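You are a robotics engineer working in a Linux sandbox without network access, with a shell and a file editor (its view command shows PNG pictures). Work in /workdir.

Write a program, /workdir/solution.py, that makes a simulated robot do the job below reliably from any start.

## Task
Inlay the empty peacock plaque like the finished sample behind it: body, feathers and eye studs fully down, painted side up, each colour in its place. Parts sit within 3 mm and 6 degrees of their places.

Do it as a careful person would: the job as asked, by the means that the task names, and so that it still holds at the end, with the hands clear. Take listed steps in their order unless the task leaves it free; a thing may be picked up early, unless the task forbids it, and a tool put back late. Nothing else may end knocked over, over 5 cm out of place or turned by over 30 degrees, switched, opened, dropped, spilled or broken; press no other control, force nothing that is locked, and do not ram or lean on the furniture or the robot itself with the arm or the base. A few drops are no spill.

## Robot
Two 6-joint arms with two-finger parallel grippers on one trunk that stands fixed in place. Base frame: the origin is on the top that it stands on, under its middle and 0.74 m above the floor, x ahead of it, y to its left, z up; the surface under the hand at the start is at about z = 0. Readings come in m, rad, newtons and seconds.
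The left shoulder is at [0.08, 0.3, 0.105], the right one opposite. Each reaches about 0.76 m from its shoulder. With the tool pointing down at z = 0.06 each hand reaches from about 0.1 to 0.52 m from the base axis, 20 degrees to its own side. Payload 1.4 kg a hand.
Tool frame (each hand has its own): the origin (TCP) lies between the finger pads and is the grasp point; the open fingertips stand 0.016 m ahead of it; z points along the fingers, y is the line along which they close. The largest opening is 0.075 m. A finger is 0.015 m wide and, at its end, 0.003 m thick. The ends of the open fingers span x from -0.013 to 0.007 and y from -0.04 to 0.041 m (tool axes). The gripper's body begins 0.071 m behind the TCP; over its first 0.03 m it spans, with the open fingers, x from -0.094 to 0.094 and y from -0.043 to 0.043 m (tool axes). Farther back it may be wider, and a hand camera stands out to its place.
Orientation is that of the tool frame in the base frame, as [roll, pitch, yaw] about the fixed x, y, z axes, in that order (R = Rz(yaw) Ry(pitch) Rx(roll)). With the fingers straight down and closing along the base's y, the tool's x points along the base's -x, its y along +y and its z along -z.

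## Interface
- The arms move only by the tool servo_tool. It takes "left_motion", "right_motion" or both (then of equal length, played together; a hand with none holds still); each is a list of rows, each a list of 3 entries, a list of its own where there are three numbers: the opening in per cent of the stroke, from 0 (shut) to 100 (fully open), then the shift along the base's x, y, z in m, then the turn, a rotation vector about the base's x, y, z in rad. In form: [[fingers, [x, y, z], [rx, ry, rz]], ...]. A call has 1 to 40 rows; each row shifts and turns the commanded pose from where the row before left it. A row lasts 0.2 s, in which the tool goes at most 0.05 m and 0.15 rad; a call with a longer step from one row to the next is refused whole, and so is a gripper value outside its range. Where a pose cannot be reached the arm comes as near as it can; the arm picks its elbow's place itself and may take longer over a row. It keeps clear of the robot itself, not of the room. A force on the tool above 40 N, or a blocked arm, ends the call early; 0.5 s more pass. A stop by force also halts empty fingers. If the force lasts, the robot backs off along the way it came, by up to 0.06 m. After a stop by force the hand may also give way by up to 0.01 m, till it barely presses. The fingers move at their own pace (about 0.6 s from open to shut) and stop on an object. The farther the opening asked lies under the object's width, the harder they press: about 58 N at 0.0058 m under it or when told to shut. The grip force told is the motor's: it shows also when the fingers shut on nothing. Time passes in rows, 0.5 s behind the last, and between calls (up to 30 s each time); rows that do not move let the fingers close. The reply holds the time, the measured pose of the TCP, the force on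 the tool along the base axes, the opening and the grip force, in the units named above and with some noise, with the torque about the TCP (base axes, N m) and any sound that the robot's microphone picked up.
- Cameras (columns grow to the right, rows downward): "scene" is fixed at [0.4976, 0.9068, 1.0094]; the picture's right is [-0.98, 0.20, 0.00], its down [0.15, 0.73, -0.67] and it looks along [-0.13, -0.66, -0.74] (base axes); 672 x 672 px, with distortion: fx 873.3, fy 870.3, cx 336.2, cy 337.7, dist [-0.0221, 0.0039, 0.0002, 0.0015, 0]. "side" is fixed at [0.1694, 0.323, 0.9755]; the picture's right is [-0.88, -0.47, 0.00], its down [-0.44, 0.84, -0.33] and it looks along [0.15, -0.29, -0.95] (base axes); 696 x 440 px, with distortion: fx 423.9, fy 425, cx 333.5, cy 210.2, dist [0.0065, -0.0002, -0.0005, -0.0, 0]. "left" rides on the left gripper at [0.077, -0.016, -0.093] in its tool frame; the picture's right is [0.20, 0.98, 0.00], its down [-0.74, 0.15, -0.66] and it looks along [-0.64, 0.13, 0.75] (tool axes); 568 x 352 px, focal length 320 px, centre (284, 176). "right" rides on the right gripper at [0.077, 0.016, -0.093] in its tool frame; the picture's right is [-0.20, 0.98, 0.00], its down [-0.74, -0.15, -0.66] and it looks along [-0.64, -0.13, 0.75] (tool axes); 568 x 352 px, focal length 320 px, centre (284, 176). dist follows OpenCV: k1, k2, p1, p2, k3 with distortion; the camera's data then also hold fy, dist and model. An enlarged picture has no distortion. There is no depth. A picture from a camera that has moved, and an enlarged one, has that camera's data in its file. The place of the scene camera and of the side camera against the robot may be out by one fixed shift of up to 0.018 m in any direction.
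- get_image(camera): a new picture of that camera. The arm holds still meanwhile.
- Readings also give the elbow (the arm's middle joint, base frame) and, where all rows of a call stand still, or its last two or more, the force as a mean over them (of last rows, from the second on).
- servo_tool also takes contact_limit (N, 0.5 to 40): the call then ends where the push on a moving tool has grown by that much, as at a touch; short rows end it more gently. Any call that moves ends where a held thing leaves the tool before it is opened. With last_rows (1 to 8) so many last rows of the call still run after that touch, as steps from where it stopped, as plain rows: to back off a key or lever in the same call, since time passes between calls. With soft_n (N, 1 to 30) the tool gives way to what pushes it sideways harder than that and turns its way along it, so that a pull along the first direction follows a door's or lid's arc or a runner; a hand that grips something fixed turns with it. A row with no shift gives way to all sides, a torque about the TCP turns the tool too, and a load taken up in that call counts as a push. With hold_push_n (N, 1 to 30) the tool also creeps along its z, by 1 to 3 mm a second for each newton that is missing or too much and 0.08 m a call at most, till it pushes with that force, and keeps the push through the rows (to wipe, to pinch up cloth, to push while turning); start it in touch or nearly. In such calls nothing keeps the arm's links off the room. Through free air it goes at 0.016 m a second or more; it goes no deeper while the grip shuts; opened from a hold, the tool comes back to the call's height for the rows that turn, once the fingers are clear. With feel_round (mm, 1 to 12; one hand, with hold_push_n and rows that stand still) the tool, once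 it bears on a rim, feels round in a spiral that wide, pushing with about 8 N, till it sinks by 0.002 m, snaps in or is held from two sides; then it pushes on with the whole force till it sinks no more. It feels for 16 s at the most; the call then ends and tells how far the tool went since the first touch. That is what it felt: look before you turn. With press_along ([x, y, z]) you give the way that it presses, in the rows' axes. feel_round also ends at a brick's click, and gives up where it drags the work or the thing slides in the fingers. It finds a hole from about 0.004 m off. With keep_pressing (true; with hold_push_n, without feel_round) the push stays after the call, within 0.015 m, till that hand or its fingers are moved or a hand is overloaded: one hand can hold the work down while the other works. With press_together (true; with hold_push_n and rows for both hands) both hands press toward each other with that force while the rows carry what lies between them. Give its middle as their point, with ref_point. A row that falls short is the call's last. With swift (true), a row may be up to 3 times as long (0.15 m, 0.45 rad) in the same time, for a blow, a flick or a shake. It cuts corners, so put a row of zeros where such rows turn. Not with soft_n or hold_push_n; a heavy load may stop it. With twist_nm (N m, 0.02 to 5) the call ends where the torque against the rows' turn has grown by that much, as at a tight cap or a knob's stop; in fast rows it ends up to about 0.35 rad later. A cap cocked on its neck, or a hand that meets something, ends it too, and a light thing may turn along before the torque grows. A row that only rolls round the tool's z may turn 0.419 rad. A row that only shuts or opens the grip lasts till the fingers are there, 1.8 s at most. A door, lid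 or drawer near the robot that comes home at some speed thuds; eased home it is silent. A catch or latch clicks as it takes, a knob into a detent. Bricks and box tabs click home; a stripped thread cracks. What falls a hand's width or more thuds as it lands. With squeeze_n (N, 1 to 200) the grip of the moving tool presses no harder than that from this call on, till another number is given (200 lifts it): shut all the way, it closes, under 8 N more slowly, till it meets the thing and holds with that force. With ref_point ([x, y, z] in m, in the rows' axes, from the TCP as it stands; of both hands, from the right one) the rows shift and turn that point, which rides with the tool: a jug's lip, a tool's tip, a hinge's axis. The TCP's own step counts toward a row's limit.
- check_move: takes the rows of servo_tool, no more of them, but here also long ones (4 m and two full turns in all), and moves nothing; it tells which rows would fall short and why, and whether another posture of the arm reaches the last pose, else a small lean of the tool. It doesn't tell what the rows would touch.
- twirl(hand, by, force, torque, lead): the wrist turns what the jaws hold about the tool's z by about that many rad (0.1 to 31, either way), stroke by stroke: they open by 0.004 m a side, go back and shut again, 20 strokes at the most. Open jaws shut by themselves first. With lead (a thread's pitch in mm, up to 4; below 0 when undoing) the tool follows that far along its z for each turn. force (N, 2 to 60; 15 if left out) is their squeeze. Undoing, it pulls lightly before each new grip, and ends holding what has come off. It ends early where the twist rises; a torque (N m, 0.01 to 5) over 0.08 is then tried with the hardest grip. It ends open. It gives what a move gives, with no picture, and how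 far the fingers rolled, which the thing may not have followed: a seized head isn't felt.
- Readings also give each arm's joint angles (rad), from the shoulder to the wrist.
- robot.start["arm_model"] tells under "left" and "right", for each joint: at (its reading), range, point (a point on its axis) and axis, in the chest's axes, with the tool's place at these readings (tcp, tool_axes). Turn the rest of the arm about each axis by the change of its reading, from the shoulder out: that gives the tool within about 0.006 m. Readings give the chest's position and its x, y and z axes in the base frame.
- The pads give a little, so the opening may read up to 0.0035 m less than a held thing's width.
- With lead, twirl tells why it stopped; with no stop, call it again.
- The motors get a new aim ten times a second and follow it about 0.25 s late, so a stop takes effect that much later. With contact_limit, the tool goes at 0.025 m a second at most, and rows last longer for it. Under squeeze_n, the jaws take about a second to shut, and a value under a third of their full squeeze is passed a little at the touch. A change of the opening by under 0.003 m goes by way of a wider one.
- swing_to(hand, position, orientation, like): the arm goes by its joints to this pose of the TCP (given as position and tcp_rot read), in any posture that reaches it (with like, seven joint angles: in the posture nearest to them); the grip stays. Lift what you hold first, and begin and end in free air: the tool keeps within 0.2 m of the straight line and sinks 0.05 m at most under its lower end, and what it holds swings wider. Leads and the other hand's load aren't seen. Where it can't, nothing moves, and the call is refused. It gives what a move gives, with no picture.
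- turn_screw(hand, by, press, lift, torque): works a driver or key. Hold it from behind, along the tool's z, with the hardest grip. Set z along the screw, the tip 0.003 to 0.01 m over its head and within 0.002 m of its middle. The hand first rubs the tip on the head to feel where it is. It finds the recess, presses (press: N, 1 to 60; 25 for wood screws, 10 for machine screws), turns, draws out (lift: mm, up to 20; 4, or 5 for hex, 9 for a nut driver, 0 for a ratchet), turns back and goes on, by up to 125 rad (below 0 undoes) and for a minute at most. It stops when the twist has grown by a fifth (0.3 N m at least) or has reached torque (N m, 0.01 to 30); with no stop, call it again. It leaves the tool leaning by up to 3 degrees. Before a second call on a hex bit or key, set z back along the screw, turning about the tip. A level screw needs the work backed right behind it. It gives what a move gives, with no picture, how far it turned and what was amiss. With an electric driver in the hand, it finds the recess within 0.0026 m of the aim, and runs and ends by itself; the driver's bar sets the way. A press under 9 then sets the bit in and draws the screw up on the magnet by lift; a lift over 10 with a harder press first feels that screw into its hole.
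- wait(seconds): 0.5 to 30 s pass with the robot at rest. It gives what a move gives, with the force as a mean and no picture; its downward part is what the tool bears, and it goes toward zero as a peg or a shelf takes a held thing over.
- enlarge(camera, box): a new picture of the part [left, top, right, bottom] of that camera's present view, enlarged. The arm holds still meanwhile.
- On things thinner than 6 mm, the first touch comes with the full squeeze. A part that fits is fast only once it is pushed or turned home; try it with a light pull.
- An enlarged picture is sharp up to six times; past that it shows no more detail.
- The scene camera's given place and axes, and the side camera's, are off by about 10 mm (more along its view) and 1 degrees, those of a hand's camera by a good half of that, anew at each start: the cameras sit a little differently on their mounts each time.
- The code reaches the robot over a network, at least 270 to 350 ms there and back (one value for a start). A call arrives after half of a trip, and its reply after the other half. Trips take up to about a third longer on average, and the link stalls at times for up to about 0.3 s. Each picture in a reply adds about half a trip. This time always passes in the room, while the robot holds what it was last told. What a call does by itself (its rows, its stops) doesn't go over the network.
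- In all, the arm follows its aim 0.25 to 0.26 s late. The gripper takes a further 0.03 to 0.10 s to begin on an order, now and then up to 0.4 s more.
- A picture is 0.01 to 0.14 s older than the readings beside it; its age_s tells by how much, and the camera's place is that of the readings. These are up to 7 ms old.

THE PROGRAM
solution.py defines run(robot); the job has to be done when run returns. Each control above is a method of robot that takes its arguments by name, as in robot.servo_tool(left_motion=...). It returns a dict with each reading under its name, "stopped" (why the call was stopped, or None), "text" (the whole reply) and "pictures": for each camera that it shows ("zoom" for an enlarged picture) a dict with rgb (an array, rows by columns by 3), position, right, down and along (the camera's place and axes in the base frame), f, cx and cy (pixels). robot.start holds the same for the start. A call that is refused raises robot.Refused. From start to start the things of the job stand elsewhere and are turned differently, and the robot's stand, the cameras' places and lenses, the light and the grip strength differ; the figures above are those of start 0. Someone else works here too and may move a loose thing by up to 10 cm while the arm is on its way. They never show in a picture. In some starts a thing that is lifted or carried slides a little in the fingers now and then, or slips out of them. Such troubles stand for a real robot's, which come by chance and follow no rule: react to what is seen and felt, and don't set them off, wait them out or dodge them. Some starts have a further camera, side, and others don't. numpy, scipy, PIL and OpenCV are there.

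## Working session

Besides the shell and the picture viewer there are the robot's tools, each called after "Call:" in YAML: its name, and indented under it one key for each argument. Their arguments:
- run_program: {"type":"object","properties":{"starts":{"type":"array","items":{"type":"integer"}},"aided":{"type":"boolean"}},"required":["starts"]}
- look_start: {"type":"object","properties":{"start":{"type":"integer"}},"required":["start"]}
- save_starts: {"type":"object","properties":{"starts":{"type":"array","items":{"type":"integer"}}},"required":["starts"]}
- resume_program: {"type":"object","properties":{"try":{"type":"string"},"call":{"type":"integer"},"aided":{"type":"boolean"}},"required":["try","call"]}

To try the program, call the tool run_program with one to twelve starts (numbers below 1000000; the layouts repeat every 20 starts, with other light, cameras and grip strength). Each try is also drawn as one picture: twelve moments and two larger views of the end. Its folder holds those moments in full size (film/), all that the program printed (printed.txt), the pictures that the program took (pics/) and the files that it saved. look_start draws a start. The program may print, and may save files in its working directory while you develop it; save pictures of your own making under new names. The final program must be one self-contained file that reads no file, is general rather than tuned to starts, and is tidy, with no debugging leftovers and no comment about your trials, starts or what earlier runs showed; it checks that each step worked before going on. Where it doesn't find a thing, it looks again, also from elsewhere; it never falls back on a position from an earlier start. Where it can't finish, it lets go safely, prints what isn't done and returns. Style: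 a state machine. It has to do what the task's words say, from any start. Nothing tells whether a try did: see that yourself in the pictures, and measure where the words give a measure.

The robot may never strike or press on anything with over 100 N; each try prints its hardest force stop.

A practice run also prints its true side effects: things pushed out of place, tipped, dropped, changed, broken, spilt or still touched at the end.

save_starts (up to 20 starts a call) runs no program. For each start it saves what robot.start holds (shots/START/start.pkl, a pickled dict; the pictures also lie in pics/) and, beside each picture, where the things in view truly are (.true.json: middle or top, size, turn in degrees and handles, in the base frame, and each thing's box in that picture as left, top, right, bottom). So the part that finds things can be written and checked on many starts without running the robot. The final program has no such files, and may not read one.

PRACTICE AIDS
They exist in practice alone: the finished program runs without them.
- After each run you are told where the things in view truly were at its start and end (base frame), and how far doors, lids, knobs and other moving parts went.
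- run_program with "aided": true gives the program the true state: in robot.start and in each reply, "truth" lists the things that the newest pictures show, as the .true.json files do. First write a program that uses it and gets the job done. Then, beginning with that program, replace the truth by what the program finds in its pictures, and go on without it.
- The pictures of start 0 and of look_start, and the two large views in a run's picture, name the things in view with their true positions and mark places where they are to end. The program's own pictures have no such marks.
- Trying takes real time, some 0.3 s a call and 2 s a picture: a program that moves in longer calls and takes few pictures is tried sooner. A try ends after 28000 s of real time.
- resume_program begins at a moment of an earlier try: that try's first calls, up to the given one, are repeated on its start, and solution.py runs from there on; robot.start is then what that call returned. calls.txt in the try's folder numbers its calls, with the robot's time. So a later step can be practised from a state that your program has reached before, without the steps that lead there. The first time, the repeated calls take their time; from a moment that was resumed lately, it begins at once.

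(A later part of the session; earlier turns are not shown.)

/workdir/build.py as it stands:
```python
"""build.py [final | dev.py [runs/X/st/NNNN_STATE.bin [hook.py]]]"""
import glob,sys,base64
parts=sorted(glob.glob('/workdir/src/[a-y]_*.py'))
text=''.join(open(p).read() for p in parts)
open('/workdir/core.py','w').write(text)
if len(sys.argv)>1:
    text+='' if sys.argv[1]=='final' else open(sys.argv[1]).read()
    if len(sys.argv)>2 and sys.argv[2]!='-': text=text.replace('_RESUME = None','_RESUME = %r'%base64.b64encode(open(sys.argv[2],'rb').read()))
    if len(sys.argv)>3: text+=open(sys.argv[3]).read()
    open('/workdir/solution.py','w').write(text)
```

View /workdir/viz/f27a.png

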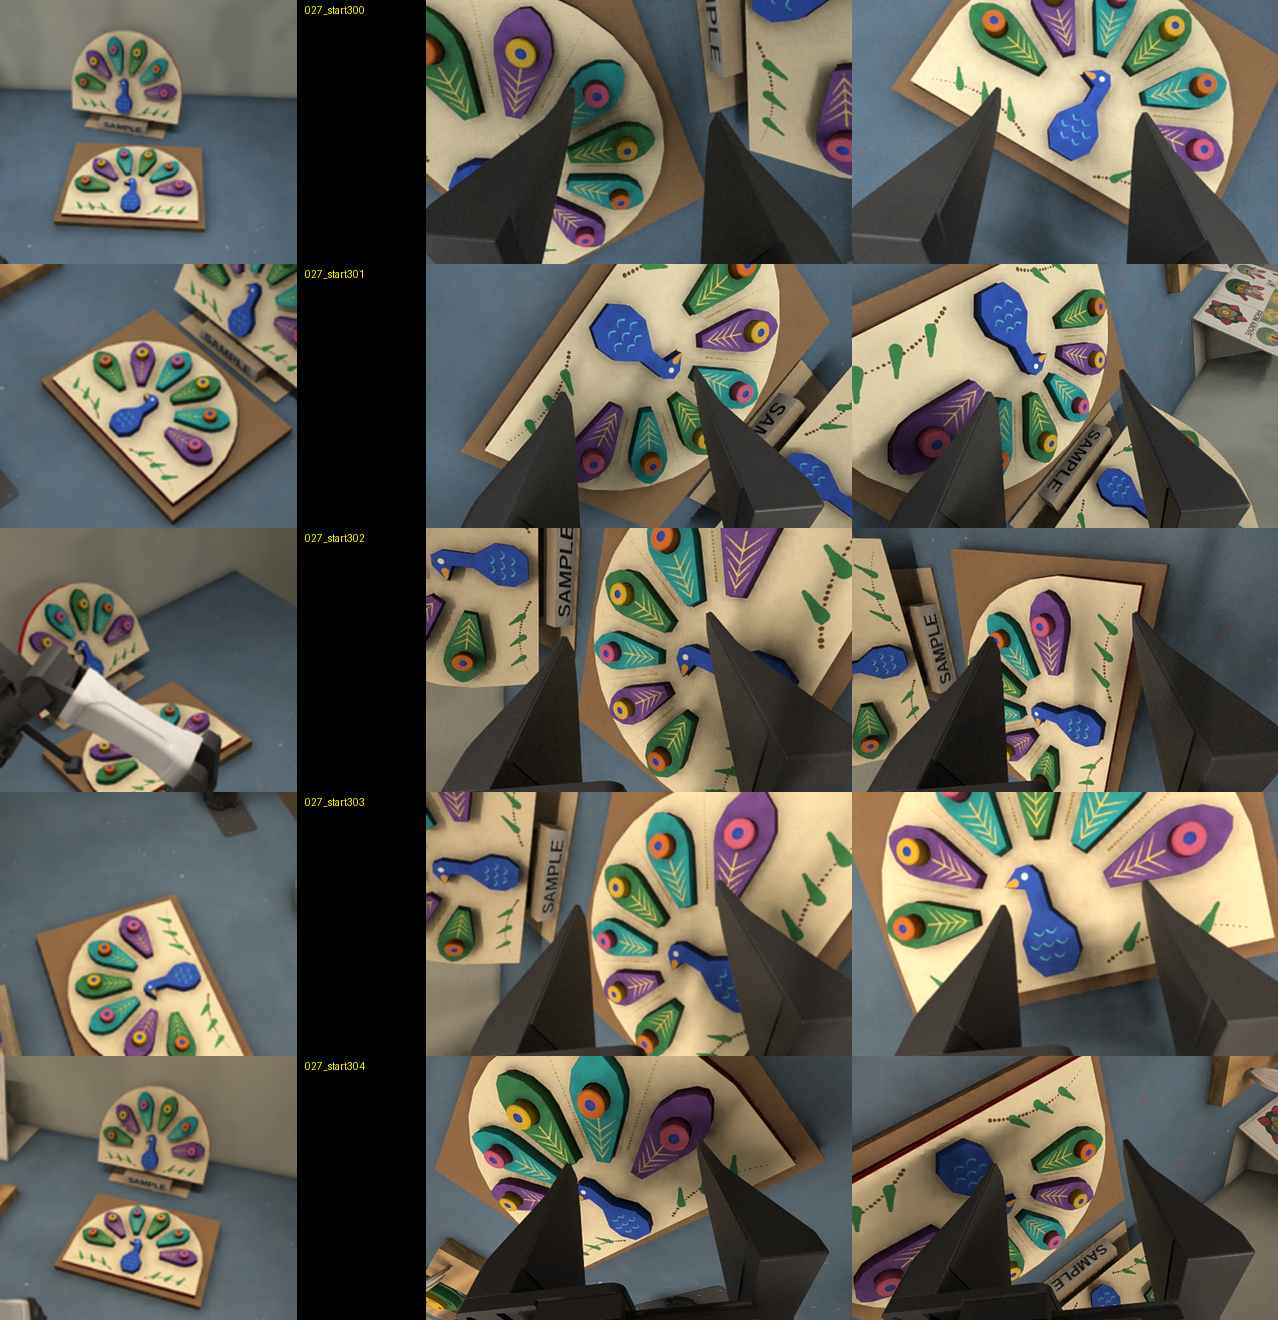

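View /workdir/viz/f27b.png

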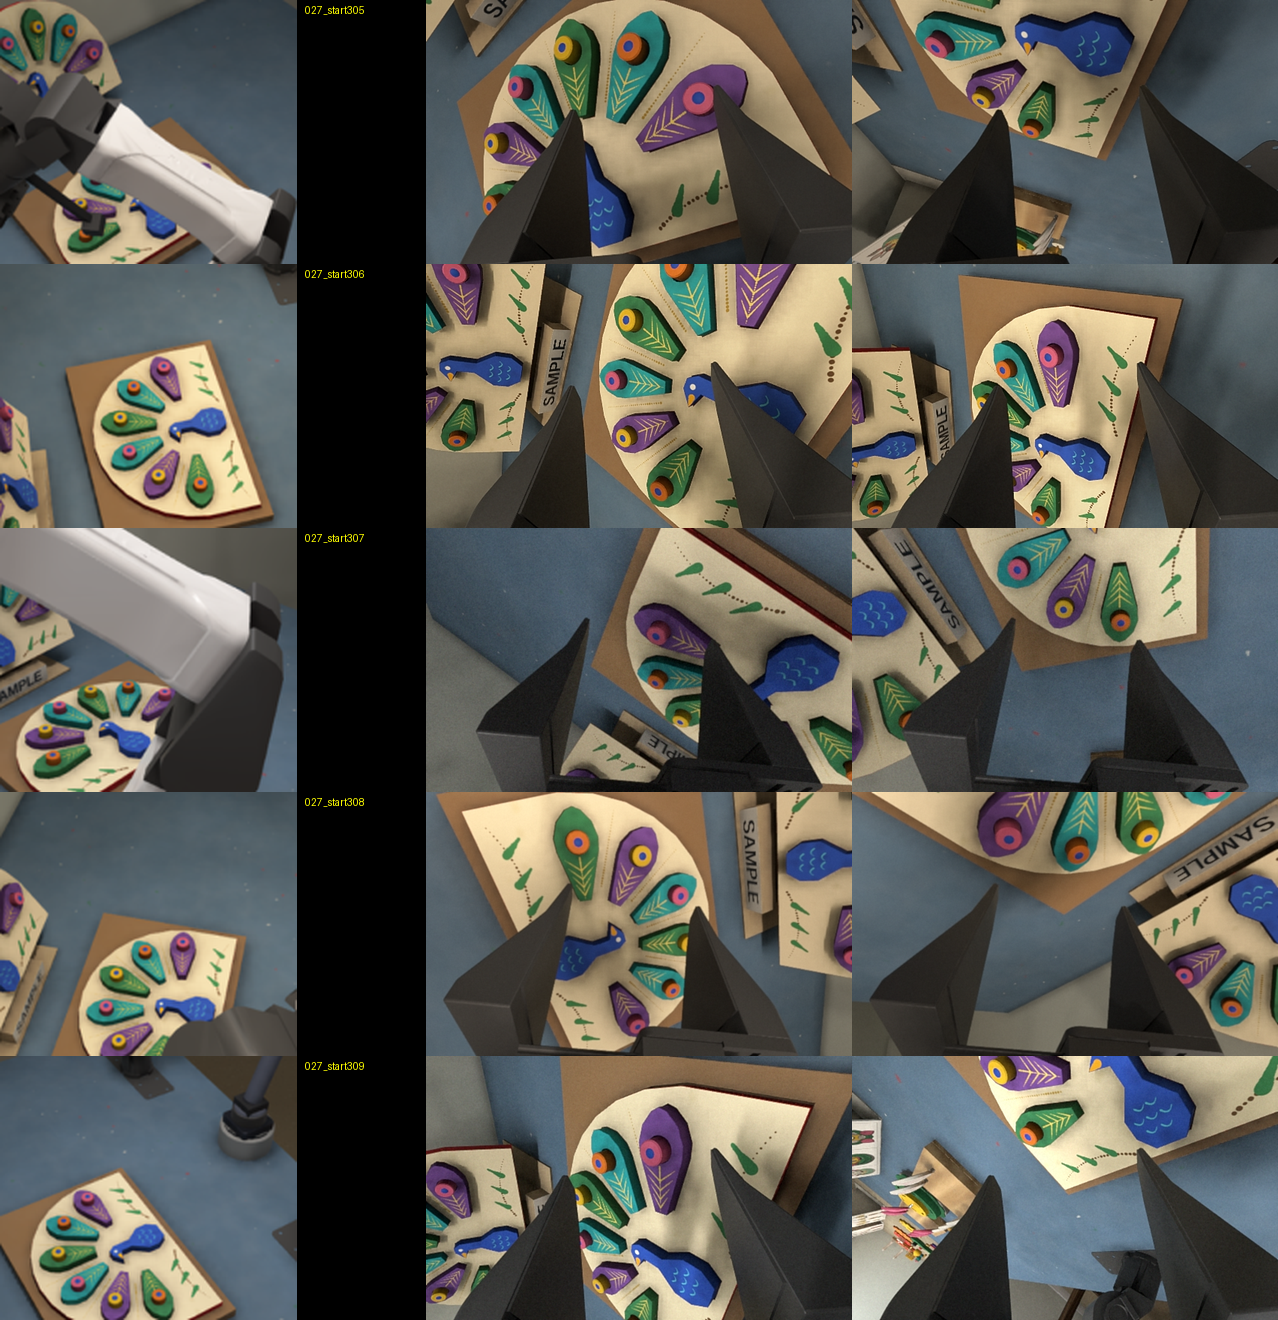

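```bash
cd /workdir && head -c 1500 runs/027_start302/calls.txt; echo; wc runs/027_start302/calls.txt; for s in 302 303 304 305 306 307 309; do echo == $s; cat runs/027_start$s/printed.txt; done; cat dev.py; cat lg.sh
```

```text
1 2.8 s servo_tool
2 5.6 s servo_tool
3 9.1 s servo_tool
4 9.5 s get_image
5 12.3 s servo_tool
6 12.7 s get_image
7 14.3 s check_move
8 22.1 s servo_tool
9 22.4 s get_image
10 23.4 s check_move
11 27.8 s servo_tool
12 28.1 s get_image
13 32.9 s servo_tool
14 33.2 s get_image
15 39.5 s servo_tool
16 39.9 s get_image
17 43.3 s servo_tool
18 43.7 s get_image
19 47.5 s servo_tool
20 48.1 s check_move
21 54.4 s servo_tool
22 54.7 s get_image
23 56.5 s check_move
24 64.9 s servo_tool
25 65.2 s get_image
26 69.5 s servo_tool
27 69.8 s get_image
28 73.4 s servo_tool
29 73.8 s get_image
30 78.2 s servo_tool
31 78.6 s get_image
32 85.1 s servo_tool
33 85.4 s get_image
34 92.3 s servo_tool
35 92.7 s get_image
36 96.3 s servo_tool
37 96.7 s get_image
38 104.7 s servo_tool
39 105.1 s get_image
40 110.0 s servo_tool
41 110.4 s get_image
42 114.6 s servo_tool
43 115.0 s get_image
44 122.3 s servo_tool
45 122.6 s get_image
46 128.8 s servo_tool
47 129.1 s get_image
48 139.0 s servo_tool
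49 139.3 s get_image
50 141.9 s check_move
51 145.8 s servo_tool
52 146.2 s get_image
53 149.8 s check_move
54 154.5 s servo_tool
55 158.9 s servo_tool
56 159.3 s get_image
57 164.8 s servo_tool
58 165.2 s get_image
59 167.7 s check_move
60 171.2 s servo_tool
61 171.6 s get_image
62 177.4 s servo_tool
63 180.5 s servo_tool
64 180.9 s get_image
65 185.4 s servo_tool
66 187.9 s servo_tool
67 189.6 s servo_tool
68 191.9 s servo_tool
69 192.2 s get_image
70 194.6 s servo_tool
71 196.3 s servo_tool
72 198.6 s serv
  481  1924 10811 runs/027_start302/calls.txt
== 302
grip: the fingers did not close on the part
== 303
the purple part is not down in the seat of feather 2
== 304
insert: the right arm fell short of a pose
== 305
grip: the fingers did not close on the part
== 306
the yellow part is not where it was
== 307
grip: the right arm fell short of a pose
the orange part is not where it was
== 309
grip: the hand met something


# ======================= development wrapper (not part of the final program) =======================
import os as _os, io as _io, time as _time, pickle as _pickle, traceback as _tb, builtins as _bi, base64 as _b64, zlib as _zl
np.set_printoptions(precision=1, suppress=True, linewidth=200)
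_RESUME = None
_LOG = open("dev.txt", "w"); _T0 = _time.time(); _S = dict(n=0, t=0.0, view=None, items=[], k=0, job=None, state="")
_os.makedirs("ov", exist_ok=True); _os.makedirs("st", exist_ok=True)
def _log(*a): _bi.print(f"[{_S['n']:4d} {_S['t']:6.1f} {_time.time()-_T0:4.0f}]", *a, file=_LOG, flush=True)
def print(*a):
    import sys
    if sys.exc_info()[0] and not issubclass(sys.exc_info()[0], Setback): _log("BUG", _tb.format_exc()); _bi.print("BUG", _tb.format_exc()[-400:])
    _log("PRINT", *a); _bi.print(_S["n"], str(a[0])[:110])
def _v6(T): v = vector_of(T); return np.r_[v[:3] * 1e3, v[3:] / DEG]
_NAMES = {id(BODY): "body", id(FEATHER): "feather", id(STUD): "stud", id(PLAQUE): "plaque"}
class _Robot:
    def __init__(s, r): s._r = r; s.start = r.start; s.Refused = r.Refused
    def __getattr__(s, name):
        def call(**k):
            try: o = getattr(s._r, name)(**k)
            finally: _S["n"] += 1
            _S["t"] = o.get("t", _S["t"])
            if name == "servo_tool":
                h = "left" if "left_motion" in k else "right"; rows = k[h + "_motion"]
                extra = {a: b for a, b in k.items() if "motion" not in a}
                odd = {a: b for a, b in o.items() if not a.startswith(("left_", "right_", "chest", "stopped")) and "joints allow" not in a and a not in ("t", "text", "pictures", "truth")}
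                j = _S["job"]; rel = ""
                if _S["state"] in ("INSERT", "ALIGN") and j.target is not None and j.in_hand is not None:
                    j.arm.note(o); rel = f"rel {_v6(inv(j.target) @ j.arm.pose @ j.in_hand)} tips {apply(inv(j.in_hand), np.reshape(finger_rings(j.arm.gap), (-1, 3)))[:, 2].min()*1e3:.1f}"
                _log("  servo", h[0], len(rows), f"g{rows[0][0]:.0f}", np.sum([r[1] for r in rows], 0) * 1e3, np.sum([r[2] for r in rows], 0) / DEG, "->", np.array(o[h + "_position"]) * 1e3,
                     "F", np.array(o[h + "_contact_force"]), f"gap {o[h + '_finger_gap']*1e3:.1f}", rel, extra or "", o["stopped"] or "", odd or "")
            elif name == "check_move": _log("  check", o["text"][:160])
            if "truth" in o and o["truth"]: _S["truth"] = o["truth"]
            return o
        return call
def _flush():
    v = _S["view"]
    if v is None: return
    im = np.clip(v.rgb * min(2.2, 190 / max(60, np.percentile(v.rgb, 95))), 0, 255).astype("u1"); im = cv2.resize(im, None, fx=1.5, fy=1.5, interpolation=cv2.INTER_CUBIC)
    for shape, pose, good in _S["items"]:
        for u in (v.project(apply(pose, shape.edges(apply(inv(pose), v.eye))[0])) + .5) * 1.5 - .5:
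            if 0 <= u[0] < im.shape[1] - 1 and 0 <= u[1] < im.shape[0] - 1: im[int(round(u[1])), int(round(u[0]))] = (255, 255, 255) if good else (255, 0, 0)
    cv2.putText(im, _S["tag"], (4, 16), 0, .55, (255, 255, 0), 1); cv2.imwrite(f"ov/{_S['vn']:04d}.jpg", im[..., ::-1], [1, 90]); _S["view"] = None
_look = Arm.look
def _look2(self, points=None):
    _flush(); v = _look(self, points); _S.update(view=v, items=[], vn=_S["n"], tag=f"{_S['n']} {_S['state']} {self.name}")
    _log("  look", self.name[0], f"x{v.scale:.1f}", "q", np.round(v.reading / DEG))
    j = _S["job"]
    _pickle.dump(dict(png=cv2.imencode(".png", v.rgb)[1], focal=v.focal, middle=v.middle, reading=v.reading, gap=v.gap, side=self.side, offsets=self.offsets, mount=self.mount, white=self.white, robot=v.robot,
                      calibrated=self.calibrated, plaque=j.plaque, in_hand=j.in_hand, paint=j.part and j.part.paint, truth=_S.get("truth"),
                      parts=[(p.paint, p.pose, p.seat and p.seat.name, p is j.part) for p in j.room.parts]), open(f"ov/{_S['n']:04d}.pkl", "wb"))
    return v
Arm.look = _look2
_fit = fit_pose
def fit_pose(views, shape, paint, pose, *a, **k):
    f = _fit(views, shape, paint, pose, *a, **k); who = _tb.extract_stack(limit=2)[0].name
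    if who not in ("fit_blob", "fit_in_seat"):
        if id(shape) in _NAMES: _S["items"].append((shape, f.pose, f.good))
        _log("    fit", who, paint, _v6(f.pose), "moved", _v6(inv(pose) @ f.pose), f"s{f.support:.2f} n{f.count}")
    return f
_enter = Job.enter
def _enter2(self, f):
    _S["items"].append((f.shape, f.pose, True)); _log("    det", f.paint, _v6(f.pose), f"q{f.quality:.0f}", "askew" * f.askew); _enter(self, f)
Job.enter = _enter2
_fit_in_seat = fit_in_seat
def fit_in_seat(view, part, seat, *a):
    r = _fit_in_seat(view, part, seat, *a)
    if r: _S["items"].append((part.shape, r[0].pose, r[1]))
    _log("    seated", _NAMES[id(part.shape)], r and f"{_v6(inv(seat) @ r[0].pose)} {r[1]} s{r[0].support:.2f} n{r[0].count}"); return r
_SHARED = {k: v for k, v in list(globals().items()) if isinstance(v, Solid)}
def _dump(job, state):
    ids = {id(v): k for k, v in _SHARED.items()}; ids.update({id(a): a.name for a in job.arms})
    class P(_pickle.Pickler):
        def persistent_id(s, o):
            if isinstance(o, type) and o.__name__ in ("Part", "Seat", "Transfer"): return o.__name__
            return ids.get(id(o))
    b = _io.BytesIO(); r = job.room
    P(b).dump(dict(state=state.name, n=_S["n"], job={k: v for k, v in vars(job).items() if k not in ("arms", "viewpoints", "room")}, parts=r.parts, jig=r.jig, sample=r.sample if len(r.sample) > 1 else None, known=np.packbits(r.clutter.known),
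                   arms=[{k: v for k, v in vars(a).items() if k not in ("robot", "partner")} for a in job.arms]))
    open(f"st/{_S['n']:04d}_{state.name}.bin", "wb").write(_zl.compress(b.getvalue()))
def _restore(job, data):
    class U(_pickle.Unpickler):
        def persistent_load(s, k): return {"left": job.arms[0], "right": job.arms[1], **globals()}[k]
    d = U(_io.BytesIO(_zl.decompress(data))).load(); r = job.room
    vars(job).update(d["job"]); r.parts, r.jig, r.sample = d["parts"], d["jig"], d["sample"] or r.sample; _S["n"] = d["n"]
    r.clutter.add(np.unpackbits(d["known"])[:r.clutter.known.size].reshape(r.clutter.known.shape) > 0)
    for a, v in zip(job.arms, d["arms"]): vars(a).update(v)
    return State[d["state"]]
_step = Job.step
def _step2(self, state):
    _S["job"] = self; _S["state"] = state.name; extra = ""
    if state.name == "APPROACH":
        t = self.transfer; extra = f"{self.seat and self.seat.name} {self.part.paint} at {_v6(self.part.pose)} {t.kind} {t.arm.name} tilt {180-lean(t.grip)/DEG:.0f} cost {t.cost:.1f} goal {_v6(t.goal)}"
    if state.name == "READ_SAMPLE": extra = f"plaque {_v6(self.plaque)} " + " ".join(f"{a.offsets/DEG} {_v6(inv(a.told_mount)@a.mount)}" for a in self.arms)
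    if state.name == "SURVEY": extra = " ".join(s.paint for s in self.seats)
    if state.name == "CHOOSE":
        extra = f"missing {dict(self.missing())} known {len(self.room.parts)}"
        m = np.uint8(self.room.clutter.known) * 100 + np.uint8(self.room.clutter.field > 0) * 100; m = cv2.cvtColor(cv2.resize(m, None, fx=3, fy=3, interpolation=0), cv2.COLOR_GRAY2BGR)
        for sh, po in self.screens() + self.room.robot: cv2.polylines(m, [np.int32((apply(po, at_height(sh.loops[0], 0))[:, :2] - Clutter.CORNER) / Clutter.CELL * 3)], True, (0, 0, 255))
        cv2.imwrite("ov/map.png", m)
    _log("STATE", state.name, extra)
    try: _dump(self, state)
    except Exception as e: _log("dump failed", e)
    return _step(self, state)
Job.step = _step2
def _hook(job, state): return state
def run(robot):
    try:
        job = Job(_Robot(robot))
        if _RESUME is None: job.run()
        else:
            state = _hook(job, _restore(job, _b64.b64decode(_RESUME)))
            while state: state = job.step(state)
    except Exception: _log(_tb.format_exc()); _bi.print(_tb.format_exc()[-900:])
    _flush(); _log("END"); _bi.print("calls", _S["n"], "sim", _S["t"], "real", round(_time.time() - _T0))
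#!/bin/bash
# lg.sh run from to [grep -v pattern]
awk -v a=$2 -v b=$3 '{n=substr($0,2,4)+0} n>=a && n<=b' runs/$1*/dev.txt | grep -vE "${4:-^$}" | sed -E 's/^\[ *([0-9]+) +[0-9.]+ +[0-9]+\]/\1/; s/\[ +/[/g; s/ +/ /g; s/ \]/]/g' | cut -c1-${W:-190}
```

```bash
cd /workdir && cp solution.py final_027.py && python3 build.py dev.py
```

```text
(no output)
```

Call:
run_program:
  starts: [302,303,304,305,307,309]

```text
start 302: the program ran to its end; ended at 1093 s after 464 calls; force stops 0; side effects: none; picture: runs/028_start302/film.png
truly, at the start (base frame, m): peacock body middle [0.549, -0.223, 0.01], turned -89.0 degrees; tail feather middle [0.542, 0.315, 0.01], turned 24.0 degrees; eye stud middle [0.464, -0.253, 0.016], turned -72.0 degrees; tail feather middle [0.378, -0.227, 0.01], turned 82.0 degrees; eye stud middle [0.265, -0.311, 0.016], turned -62.0 degrees; tail feather middle [0.145, 0.284, 0.01], turned 1.0 degrees; eye stud middle [0.361, -0.286, 0.016], turned -107.0 degrees; tail feather middle [0.137, -0.139, 0.01], turned -31.0 degrees; eye stud middle [0.471, -0.373, 0.016], turned -91.0 degrees; tail feather middle [0.441, 0.301, 0.01], turned -174.0 degrees; eye stud middle [0.208, -0.335, 0.016], turned -59.0 degrees; tail feather middle [0.284, 0.274, 0.01], turned -9.0 degrees; eye stud middle [0.429, -0.303, 0.016], turned 132.0 degrees; lotus petal middle [0.293, 0.449, 0.053], turned -90.0 degrees; lotus petal middle [0.413, 0.483, 0.053], turned -90.0 degrees; petal rack middle [0.347, 0.525, 0.014], turned -90.0 degrees
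truly, at the end (base frame, m): peacock body middle [0.31, 0.03, 0.03], turned -90.0 degrees; tail feather middle [0.334, 0.129, 0.03], turned -10.0 degrees; eye stud middle [0.336, 0.142, 0.036], turned -31.0 degrees; tail feather middle [0.334, -0.069, 0.03], turned -170.0 degrees; eye stud middle [0.425, 0.0, 0.036], turned -130.0 degrees; tail feather middle [0.413, 0.058, 0.03], turned -74.0 degrees; eye stud middle [0.425, 0.061, 0.036], turned -121.0 degrees; tail feather middle [0.413, 0.003, 0.03], turned -106.0 degrees; eye stud middle [0.392, 0.115, 0.036], turned -26.0 degrees; tail feather middle [0.384, -0.044, 0.03], turned -138.0 degrees; eye stud middle [0.393, -0.053, 0.036], turned -91.0 degrees; tail feather middle [0.384, 0.106, 0.03], turned -42.0 degrees; eye stud middle [0.337, -0.081, 0.036], turned 180.0 degrees; lotus petal middle [0.293, 0.449, 0.053], turned -90.0 degrees; lotus petal middle [0.293, 0.525, 0.053], turned -90.0 degrees; lotus petal middle [0.413, 0.483, 0.053], turned -90.0 degrees
calls 464 sim 1092.8 real 1040

start 303: the program ran to its end; ended at 1101 s after 478 calls; force stops 0; side effects: none; picture: runs/028_start303/film.png
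truly, at the start (base frame, m): peacock body middle [0.607, -0.113, 0.01], turned -86.0 degrees; tail feather middle [0.514, 0.367, 0.01], turned -21.0 degrees; eye stud middle [0.442, -0.145, 0.016], turned -51.0 degrees; tail feather middle [0.34, -0.202, 0.01], turned -163.0 degrees; eye stud middle [0.465, -0.241, 0.016], turned 29.0 degrees; tail feather middle [0.226, 0.329, 0.01], turned -146.0 degrees; eye stud middle [0.522, -0.172, 0.016], turned -61.0 degrees; tail feather middle [0.16, -0.075, 0.01], turned -109.0 degrees; eye stud middle [0.526, -0.24, 0.016], turned -74.0 degrees; tail feather middle [0.418, 0.357, 0.01], turned 11.0 degrees; eye stud middle [0.269, -0.305, 0.016], turned -121.0 degrees; tail feather middle [0.321, 0.371, 0.01], turned -21.0 degrees; eye stud middle [0.43, -0.285, 0.016], turned -68.0 degrees; lotus petal middle [0.293, 0.499, 0.053], turned -90.0 degrees; empty peacock plaque middle [0.364, 0.08, 0.02], turned -90.0 degrees; plaque jig middle [0.364, 0.08, 0.009], turned -90.0 degrees
truly, at the end (base frame, m): peacock body middle [0.31, 0.081, 0.03], turned -90.0 degrees; tail feather middle [0.334, 0.18, 0.03], turned -10.0 degrees; eye stud middle [0.335, 0.192, 0.036], turned 41.0 degrees; tail feather middle [0.335, -0.018, 0.03], turned -170.0 degrees; eye stud middle [0.391, 0.165, 0.036], turned 151.0 degrees; tail feather middle [0.384, 0.006, 0.03], turned -137.0 degrees; eye stud middle [0.337, -0.03, 0.036], turned 67.0 degrees; tail feather middle [0.414, 0.053, 0.03], turned -106.0 degrees; eye stud middle [0.426, 0.05, 0.036], turned 178.0 degrees; tail feather middle [0.414, 0.108, 0.03], turned -74.0 degrees; eye stud middle [0.392, -0.002, 0.036], turned 168.0 degrees; tail feather middle [0.383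, 0.155, 0.03], turned -41.0 degrees; eye stud middle [0.426, 0.112, 0.036], turned 156.0 degrees; lotus petal middle [0.293, 0.499, 0.053], turned -90.0 degrees; lotus petal middle [0.293, 0.575, 0.053], turned -90.0 degrees; lotus petal middle [0.413, 0.533, 0.053], turned -90.0 degrees
128 the teal part is not where it was
calls 478 sim 1101.3 real 1059

start 304: the program ran to its end; ended at 1163 s after 474 calls; force stops 0; side effects: none; picture: runs/028_start304/film.png
truly, at the start (base frame, m): peacock body middle [0.425, -0.066, 0.01], turned 37.0 degrees; tail feather middle [0.47, 0.491, 0.01], turned -1.0 degrees; eye stud middle [0.575, -0.034, 0.016], turned -62.0 degrees; tail feather middle [0.338, -0.106, 0.01], turned -179.0 degrees; eye stud middle [0.319, -0.203, 0.016], turned -135.0 degrees; tail feather middle [0.147, 0.457, 0.01], turned 78.0 degrees; eye stud middle [0.505, -0.111, 0.016], turned -81.0 degrees; tail feather middle [0.183, -0.074, 0.01], turned -160.0 degrees; eye stud middle [0.351, -0.257, 0.016], turned -102.0 degrees; tail feather middle [0.395, 0.435, 0.01], turned -1.0 degrees; eye stud middle [0.263, -0.152, 0.016], turned -84.0 degrees; tail feather middle [0.276, 0.415, 0.01], turned -37.0 degrees; eye stud middle [0.451, -0.164, 0.016], turned 46.0 degrees; empty peacock plaque middle [0.364, 0.18, 0.02], turned -90.0 degrees; plaque jig middle [0.364, 0.18, 0.009], turned -90.0 degrees; finished sample middle [0.637, 0.232, 0.121], turned -91.0 degrees
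truly, at the end (base frame, m): peacock body middle [0.31, 0.181, 0.03], turned -90.0 degrees; tail feather middle [0.414, 0.154, 0.03], turned -106.0 degrees; eye stud middle [0.394, 0.097, 0.036], turned -2.0 degrees; tail feather middle [0.384, 0.256, 0.03], turned -41.0 degrees; eye stud middle [0.393, 0.266, 0.036], turned -26.0 degrees; tail feather middle [0.385, 0.106, 0.03], turned -138.0 degrees; eye stud middle [0.337, 0.068, 0.036], turned -56.0 degrees; tail feather middle [0.335, 0.28, 0.03], turned -10.0 degrees; eye stud middle [0.426, 0.15, 0.036], turned 7.0 degrees; tail feather middle [0.413, 0.209, 0.03], turned -74.0 degrees; eye stud middle [0.338, 0.292, 0.036], turned -124.0 degrees; tail feather middle [0.334, 0.081, 0.03], turned -170.0 degrees; eye stud middle [0.426, 0.213, 0.036], turned -145.0 degrees; lotus petal middle [0.293, 0.599, 0.053], turned -90.0 degrees; lotus petal middle [0.293, 0.675, 0.053], turned -90.0 degrees; lotus petal middle [0.413, 0.633, 0.053], turned -90.0 degrees
calls 474 sim 1162.3 real 1127

start 305: the program ran to its end; ended at 1398 s after 571 calls; force stops 0; side effects: none; picture: runs/028_start305/film.png
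truly, at the start (base frame, m): peacock body middle [0.419, -0.12, 0.01], turned -91.0 degrees; tail feather middle [0.555, 0.402, 0.01], turned -14.0 degrees; eye stud middle [0.527, -0.186, 0.016], turned -89.0 degrees; tail feather middle [0.326, -0.137, 0.01], turned -177.0 degrees; eye stud middle [0.299, -0.288, 0.016], turned -115.0 degrees; tail feather middle [0.165, 0.397, 0.01], turned -17.0 degrees; eye stud middle [0.488, -0.17, 0.016], turned -87.0 degrees; tail feather middle [0.159, -0.002, 0.01], turned -172.0 degrees; eye stud middle [0.587, -0.196, 0.016], turned 83.0 degrees; tail feather middle [0.478, 0.396, 0.01], turned 16.0 degrees; eye stud middle [0.365, -0.246, 0.016], turned -153.0 degrees; tail feather middle [0.291, 0.364, 0.01], turned 3.0 degrees; eye stud middle [0.458, -0.268, 0.016], turned -96.0 degrees; empty peacock plaque middle [0.364, 0.13, 0.02], turned -90.0 degrees; plaque jig middle [0.364, 0.13, 0.009], turned -90.0 degrees; finished sample middle [0.629, 0.152, 0.121], turned -83.0 degrees
truly, at the end (base frame, m): peacock body middle [0.31, 0.131, 0.03], turned -90.0 degrees; tail feather middle [0.414, 0.104, 0.03], turned -106.0 degrees; eye stud middle [0.336, 0.242, 0.036], turned -84.0 degrees; tail feather middle [0.335, 0.031, 0.03], turned -170.0 degrees; eye stud middle [0.391, 0.216, 0.036], turned 7.0 degrees; tail feather middle [0.413, 0.159, 0.03], turned -73.0 degrees; eye stud middle [0.337, 0.019, 0.036], turned 177.0 degrees; tail feather middle [0.334, 0.23, 0.03], turned -10.0 degrees; eye stud middle [0.426, 0.101, 0.036], turned -113.0 degrees; tail feather middle [0.386, 0.057, 0.03], turned -138.0 degrees; eye stud middle [0.394, 0.047, 0.036], turned -73.0 degrees; tail feather middle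 [0.383, 0.206, 0.03], turned -41.0 degrees; eye stud middle [0.425, 0.163, 0.036], turned 26.0 degrees; lotus petal middle [0.293, 0.549, 0.053], turned -90.0 degrees; lotus petal middle [0.293, 0.625, 0.053], turned -90.0 degrees; lotus petal middle [0.413, 0.583, 0.053], turned -90.0 degrees
490 insert: the part does not go into the seat of stud 5
calls 571 sim 1397.8 real 1353

start 307: the program ran to its end; ended at 1013 s after 439 calls; force stops 0; side effects: none; picture: runs/028_start307/film.png
truly, at the start (base frame, m): peacock body middle [0.561, -0.167, 0.01], turned -143.0 degrees; tail feather middle [0.481, 0.304, 0.01], turned 25.0 degrees; eye stud middle [0.47, -0.293, 0.016], turned -65.0 degrees; tail feather middle [0.399, -0.214, 0.01], turned 169.0 degrees; eye stud middle [0.371, -0.352, 0.016], turned 78.0 degrees; tail feather middle [0.228, 0.308, 0.01], turned 11.0 degrees; eye stud middle [0.313, -0.225, 0.016], turned -128.0 degrees; tail feather middle [0.163, -0.117, 0.01], turned 174.0 degrees; eye stud middle [0.485, -0.343, 0.016], turned -120.0 degrees; tail feather middle [0.402, 0.274, 0.01], turned 0.0 degrees; eye stud middle [0.15, -0.303, 0.016], turned -55.0 degrees; tail feather middle [0.338, 0.342, 0.01], turned -6.0 degrees; eye stud middle [0.548, -0.258, 0.016], turned -170.0 degrees; lotus petal middle [0.293, 0.449, 0.053], turned -90.0 degrees; lotus petal middle [0.413, 0.483, 0.053], turned -90.0 degrees; petal rack middle [0.347, 0.525, 0.014], turned -90.0 degrees
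truly, at the end (base frame, m): peacock body middle [0.312, 0.03, 0.03], turned -90.0 degrees; tail feather middle [0.335, 0.13, 0.03], turned -11.0 degrees; eye stud middle [0.337, 0.142, 0.036], turned 0.0 degrees; tail feather middle [0.335, -0.069, 0.03], turned -170.0 degrees; eye stud middle [0.427, -0.001, 0.036], turned -118.0 degrees; tail feather middle [0.415, 0.058, 0.03], turned -74.0 degrees; eye stud middle [0.338, -0.081, 0.036], turned -103.0 degrees; tail feather middle [0.415, 0.003, 0.03], turned -106.0 degrees; eye stud middle [0.395, 0.115, 0.036], turned 142.0 degrees; tail feather middle [0.386, -0.045, 0.03], turned -137.0 degrees; eye stud middle [0.394, -0.054, 0.036], turned 127.0 degrees; tail feather middle [0.385, 0.105, 0.03], turned -42.0 degrees; eye stud middle [0.427, 0.062, 0.036], turned 101.0 degrees; lotus petal middle [0.293, 0.449, 0.053], turned -90.0 degrees; lotus petal middle [0.293, 0.525, 0.053], turned -90.0 degrees; lotus petal middle [0.413, 0.483, 0.053], turned -90.0 degrees
293 grip: the right arm fell short of a pose
309 grip: the right arm fell short of a pose
396 the yellow part is not where it was
400 the yellow part is not where it was
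calls 439 sim 1013.0 real 980

start 309: the program ran to its end; ended at 1085 s after 458 calls; force stops 0; side effects: none; picture: runs/028_start309/film.png
truly, at the start (base frame, m): peacock body middle [0.511, -0.136, 0.01], turned -78.0 degrees; tail feather middle [0.494, 0.411, 0.01], turned 18.0 degrees; eye stud middle [0.536, -0.07, 0.016], turned -80.0 degrees; tail feather middle [0.355, -0.12, 0.01], turned -138.0 degrees; eye stud middle [0.267, -0.15, 0.016], turned -93.0 degrees; tail feather middle [0.184, 0.334, 0.01], turned 25.0 degrees; eye stud middle [0.335, -0.236, 0.016], turned -64.0 degrees; tail feather middle [0.126, -0.036, 0.01], turned 146.0 degrees; eye stud middle [0.513, -0.292, 0.016], turned 61.0 degrees; tail feather middle [0.394, 0.416, 0.01], turned -3.0 degrees; eye stud middle [0.141, -0.174, 0.016], turned -101.0 degrees; tail feather middle [0.313, 0.405, 0.01], turned 6.0 degrees; eye stud middle [0.439, -0.281, 0.016], turned 26.0 degrees; empty peacock plaque middle [0.364, 0.13, 0.02], turned -90.0 degrees; plaque jig middle [0.364, 0.13, 0.009], turned -90.0 degrees; finished sample middle [0.637, 0.244, 0.121], turned -91.0 degrees
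truly, at the end (base frame, m): peacock body middle [0.31, 0.13, 0.03], turned -90.0 degrees; tail feather middle [0.334, 0.229, 0.03], turned -10.0 degrees; eye stud middle [0.391, 0.046, 0.036], turned -53.0 degrees; tail feather middle [0.383, 0.204, 0.03], turned -41.0 degrees; eye stud middle [0.392, 0.214, 0.036], turned -102.0 degrees; tail feather middle [0.383, 0.055, 0.03], turned -138.0 degrees; eye stud middle [0.335, 0.019, 0.036], turned -98.0 degrees; tail feather middle [0.413, 0.101, 0.03], turned -106.0 degrees; eye stud middle [0.425, 0.098, 0.036], turned 148.0 degrees; tail feather middle [0.413, 0.158, 0.03], turned -74.0 degrees; eye stud middle [0.336, 0.242, 0.036], turned -140.0 degrees; tail feather middle [0.333, 0.031, 0.03], turned -171.0 degrees; eye stud middle [0.426, 0.162, 0.036], turned 127.0 degrees; lotus petal middle [0.293, 0.549, 0.053], turned -90.0 degrees; lotus petal middle [0.293, 0.625, 0.053], turned -90.0 degrees; lotus petal middle [0.413, 0.583, 0.053], turned -90.0 degrees
calls 458 sim 1085.0 real 1012
```

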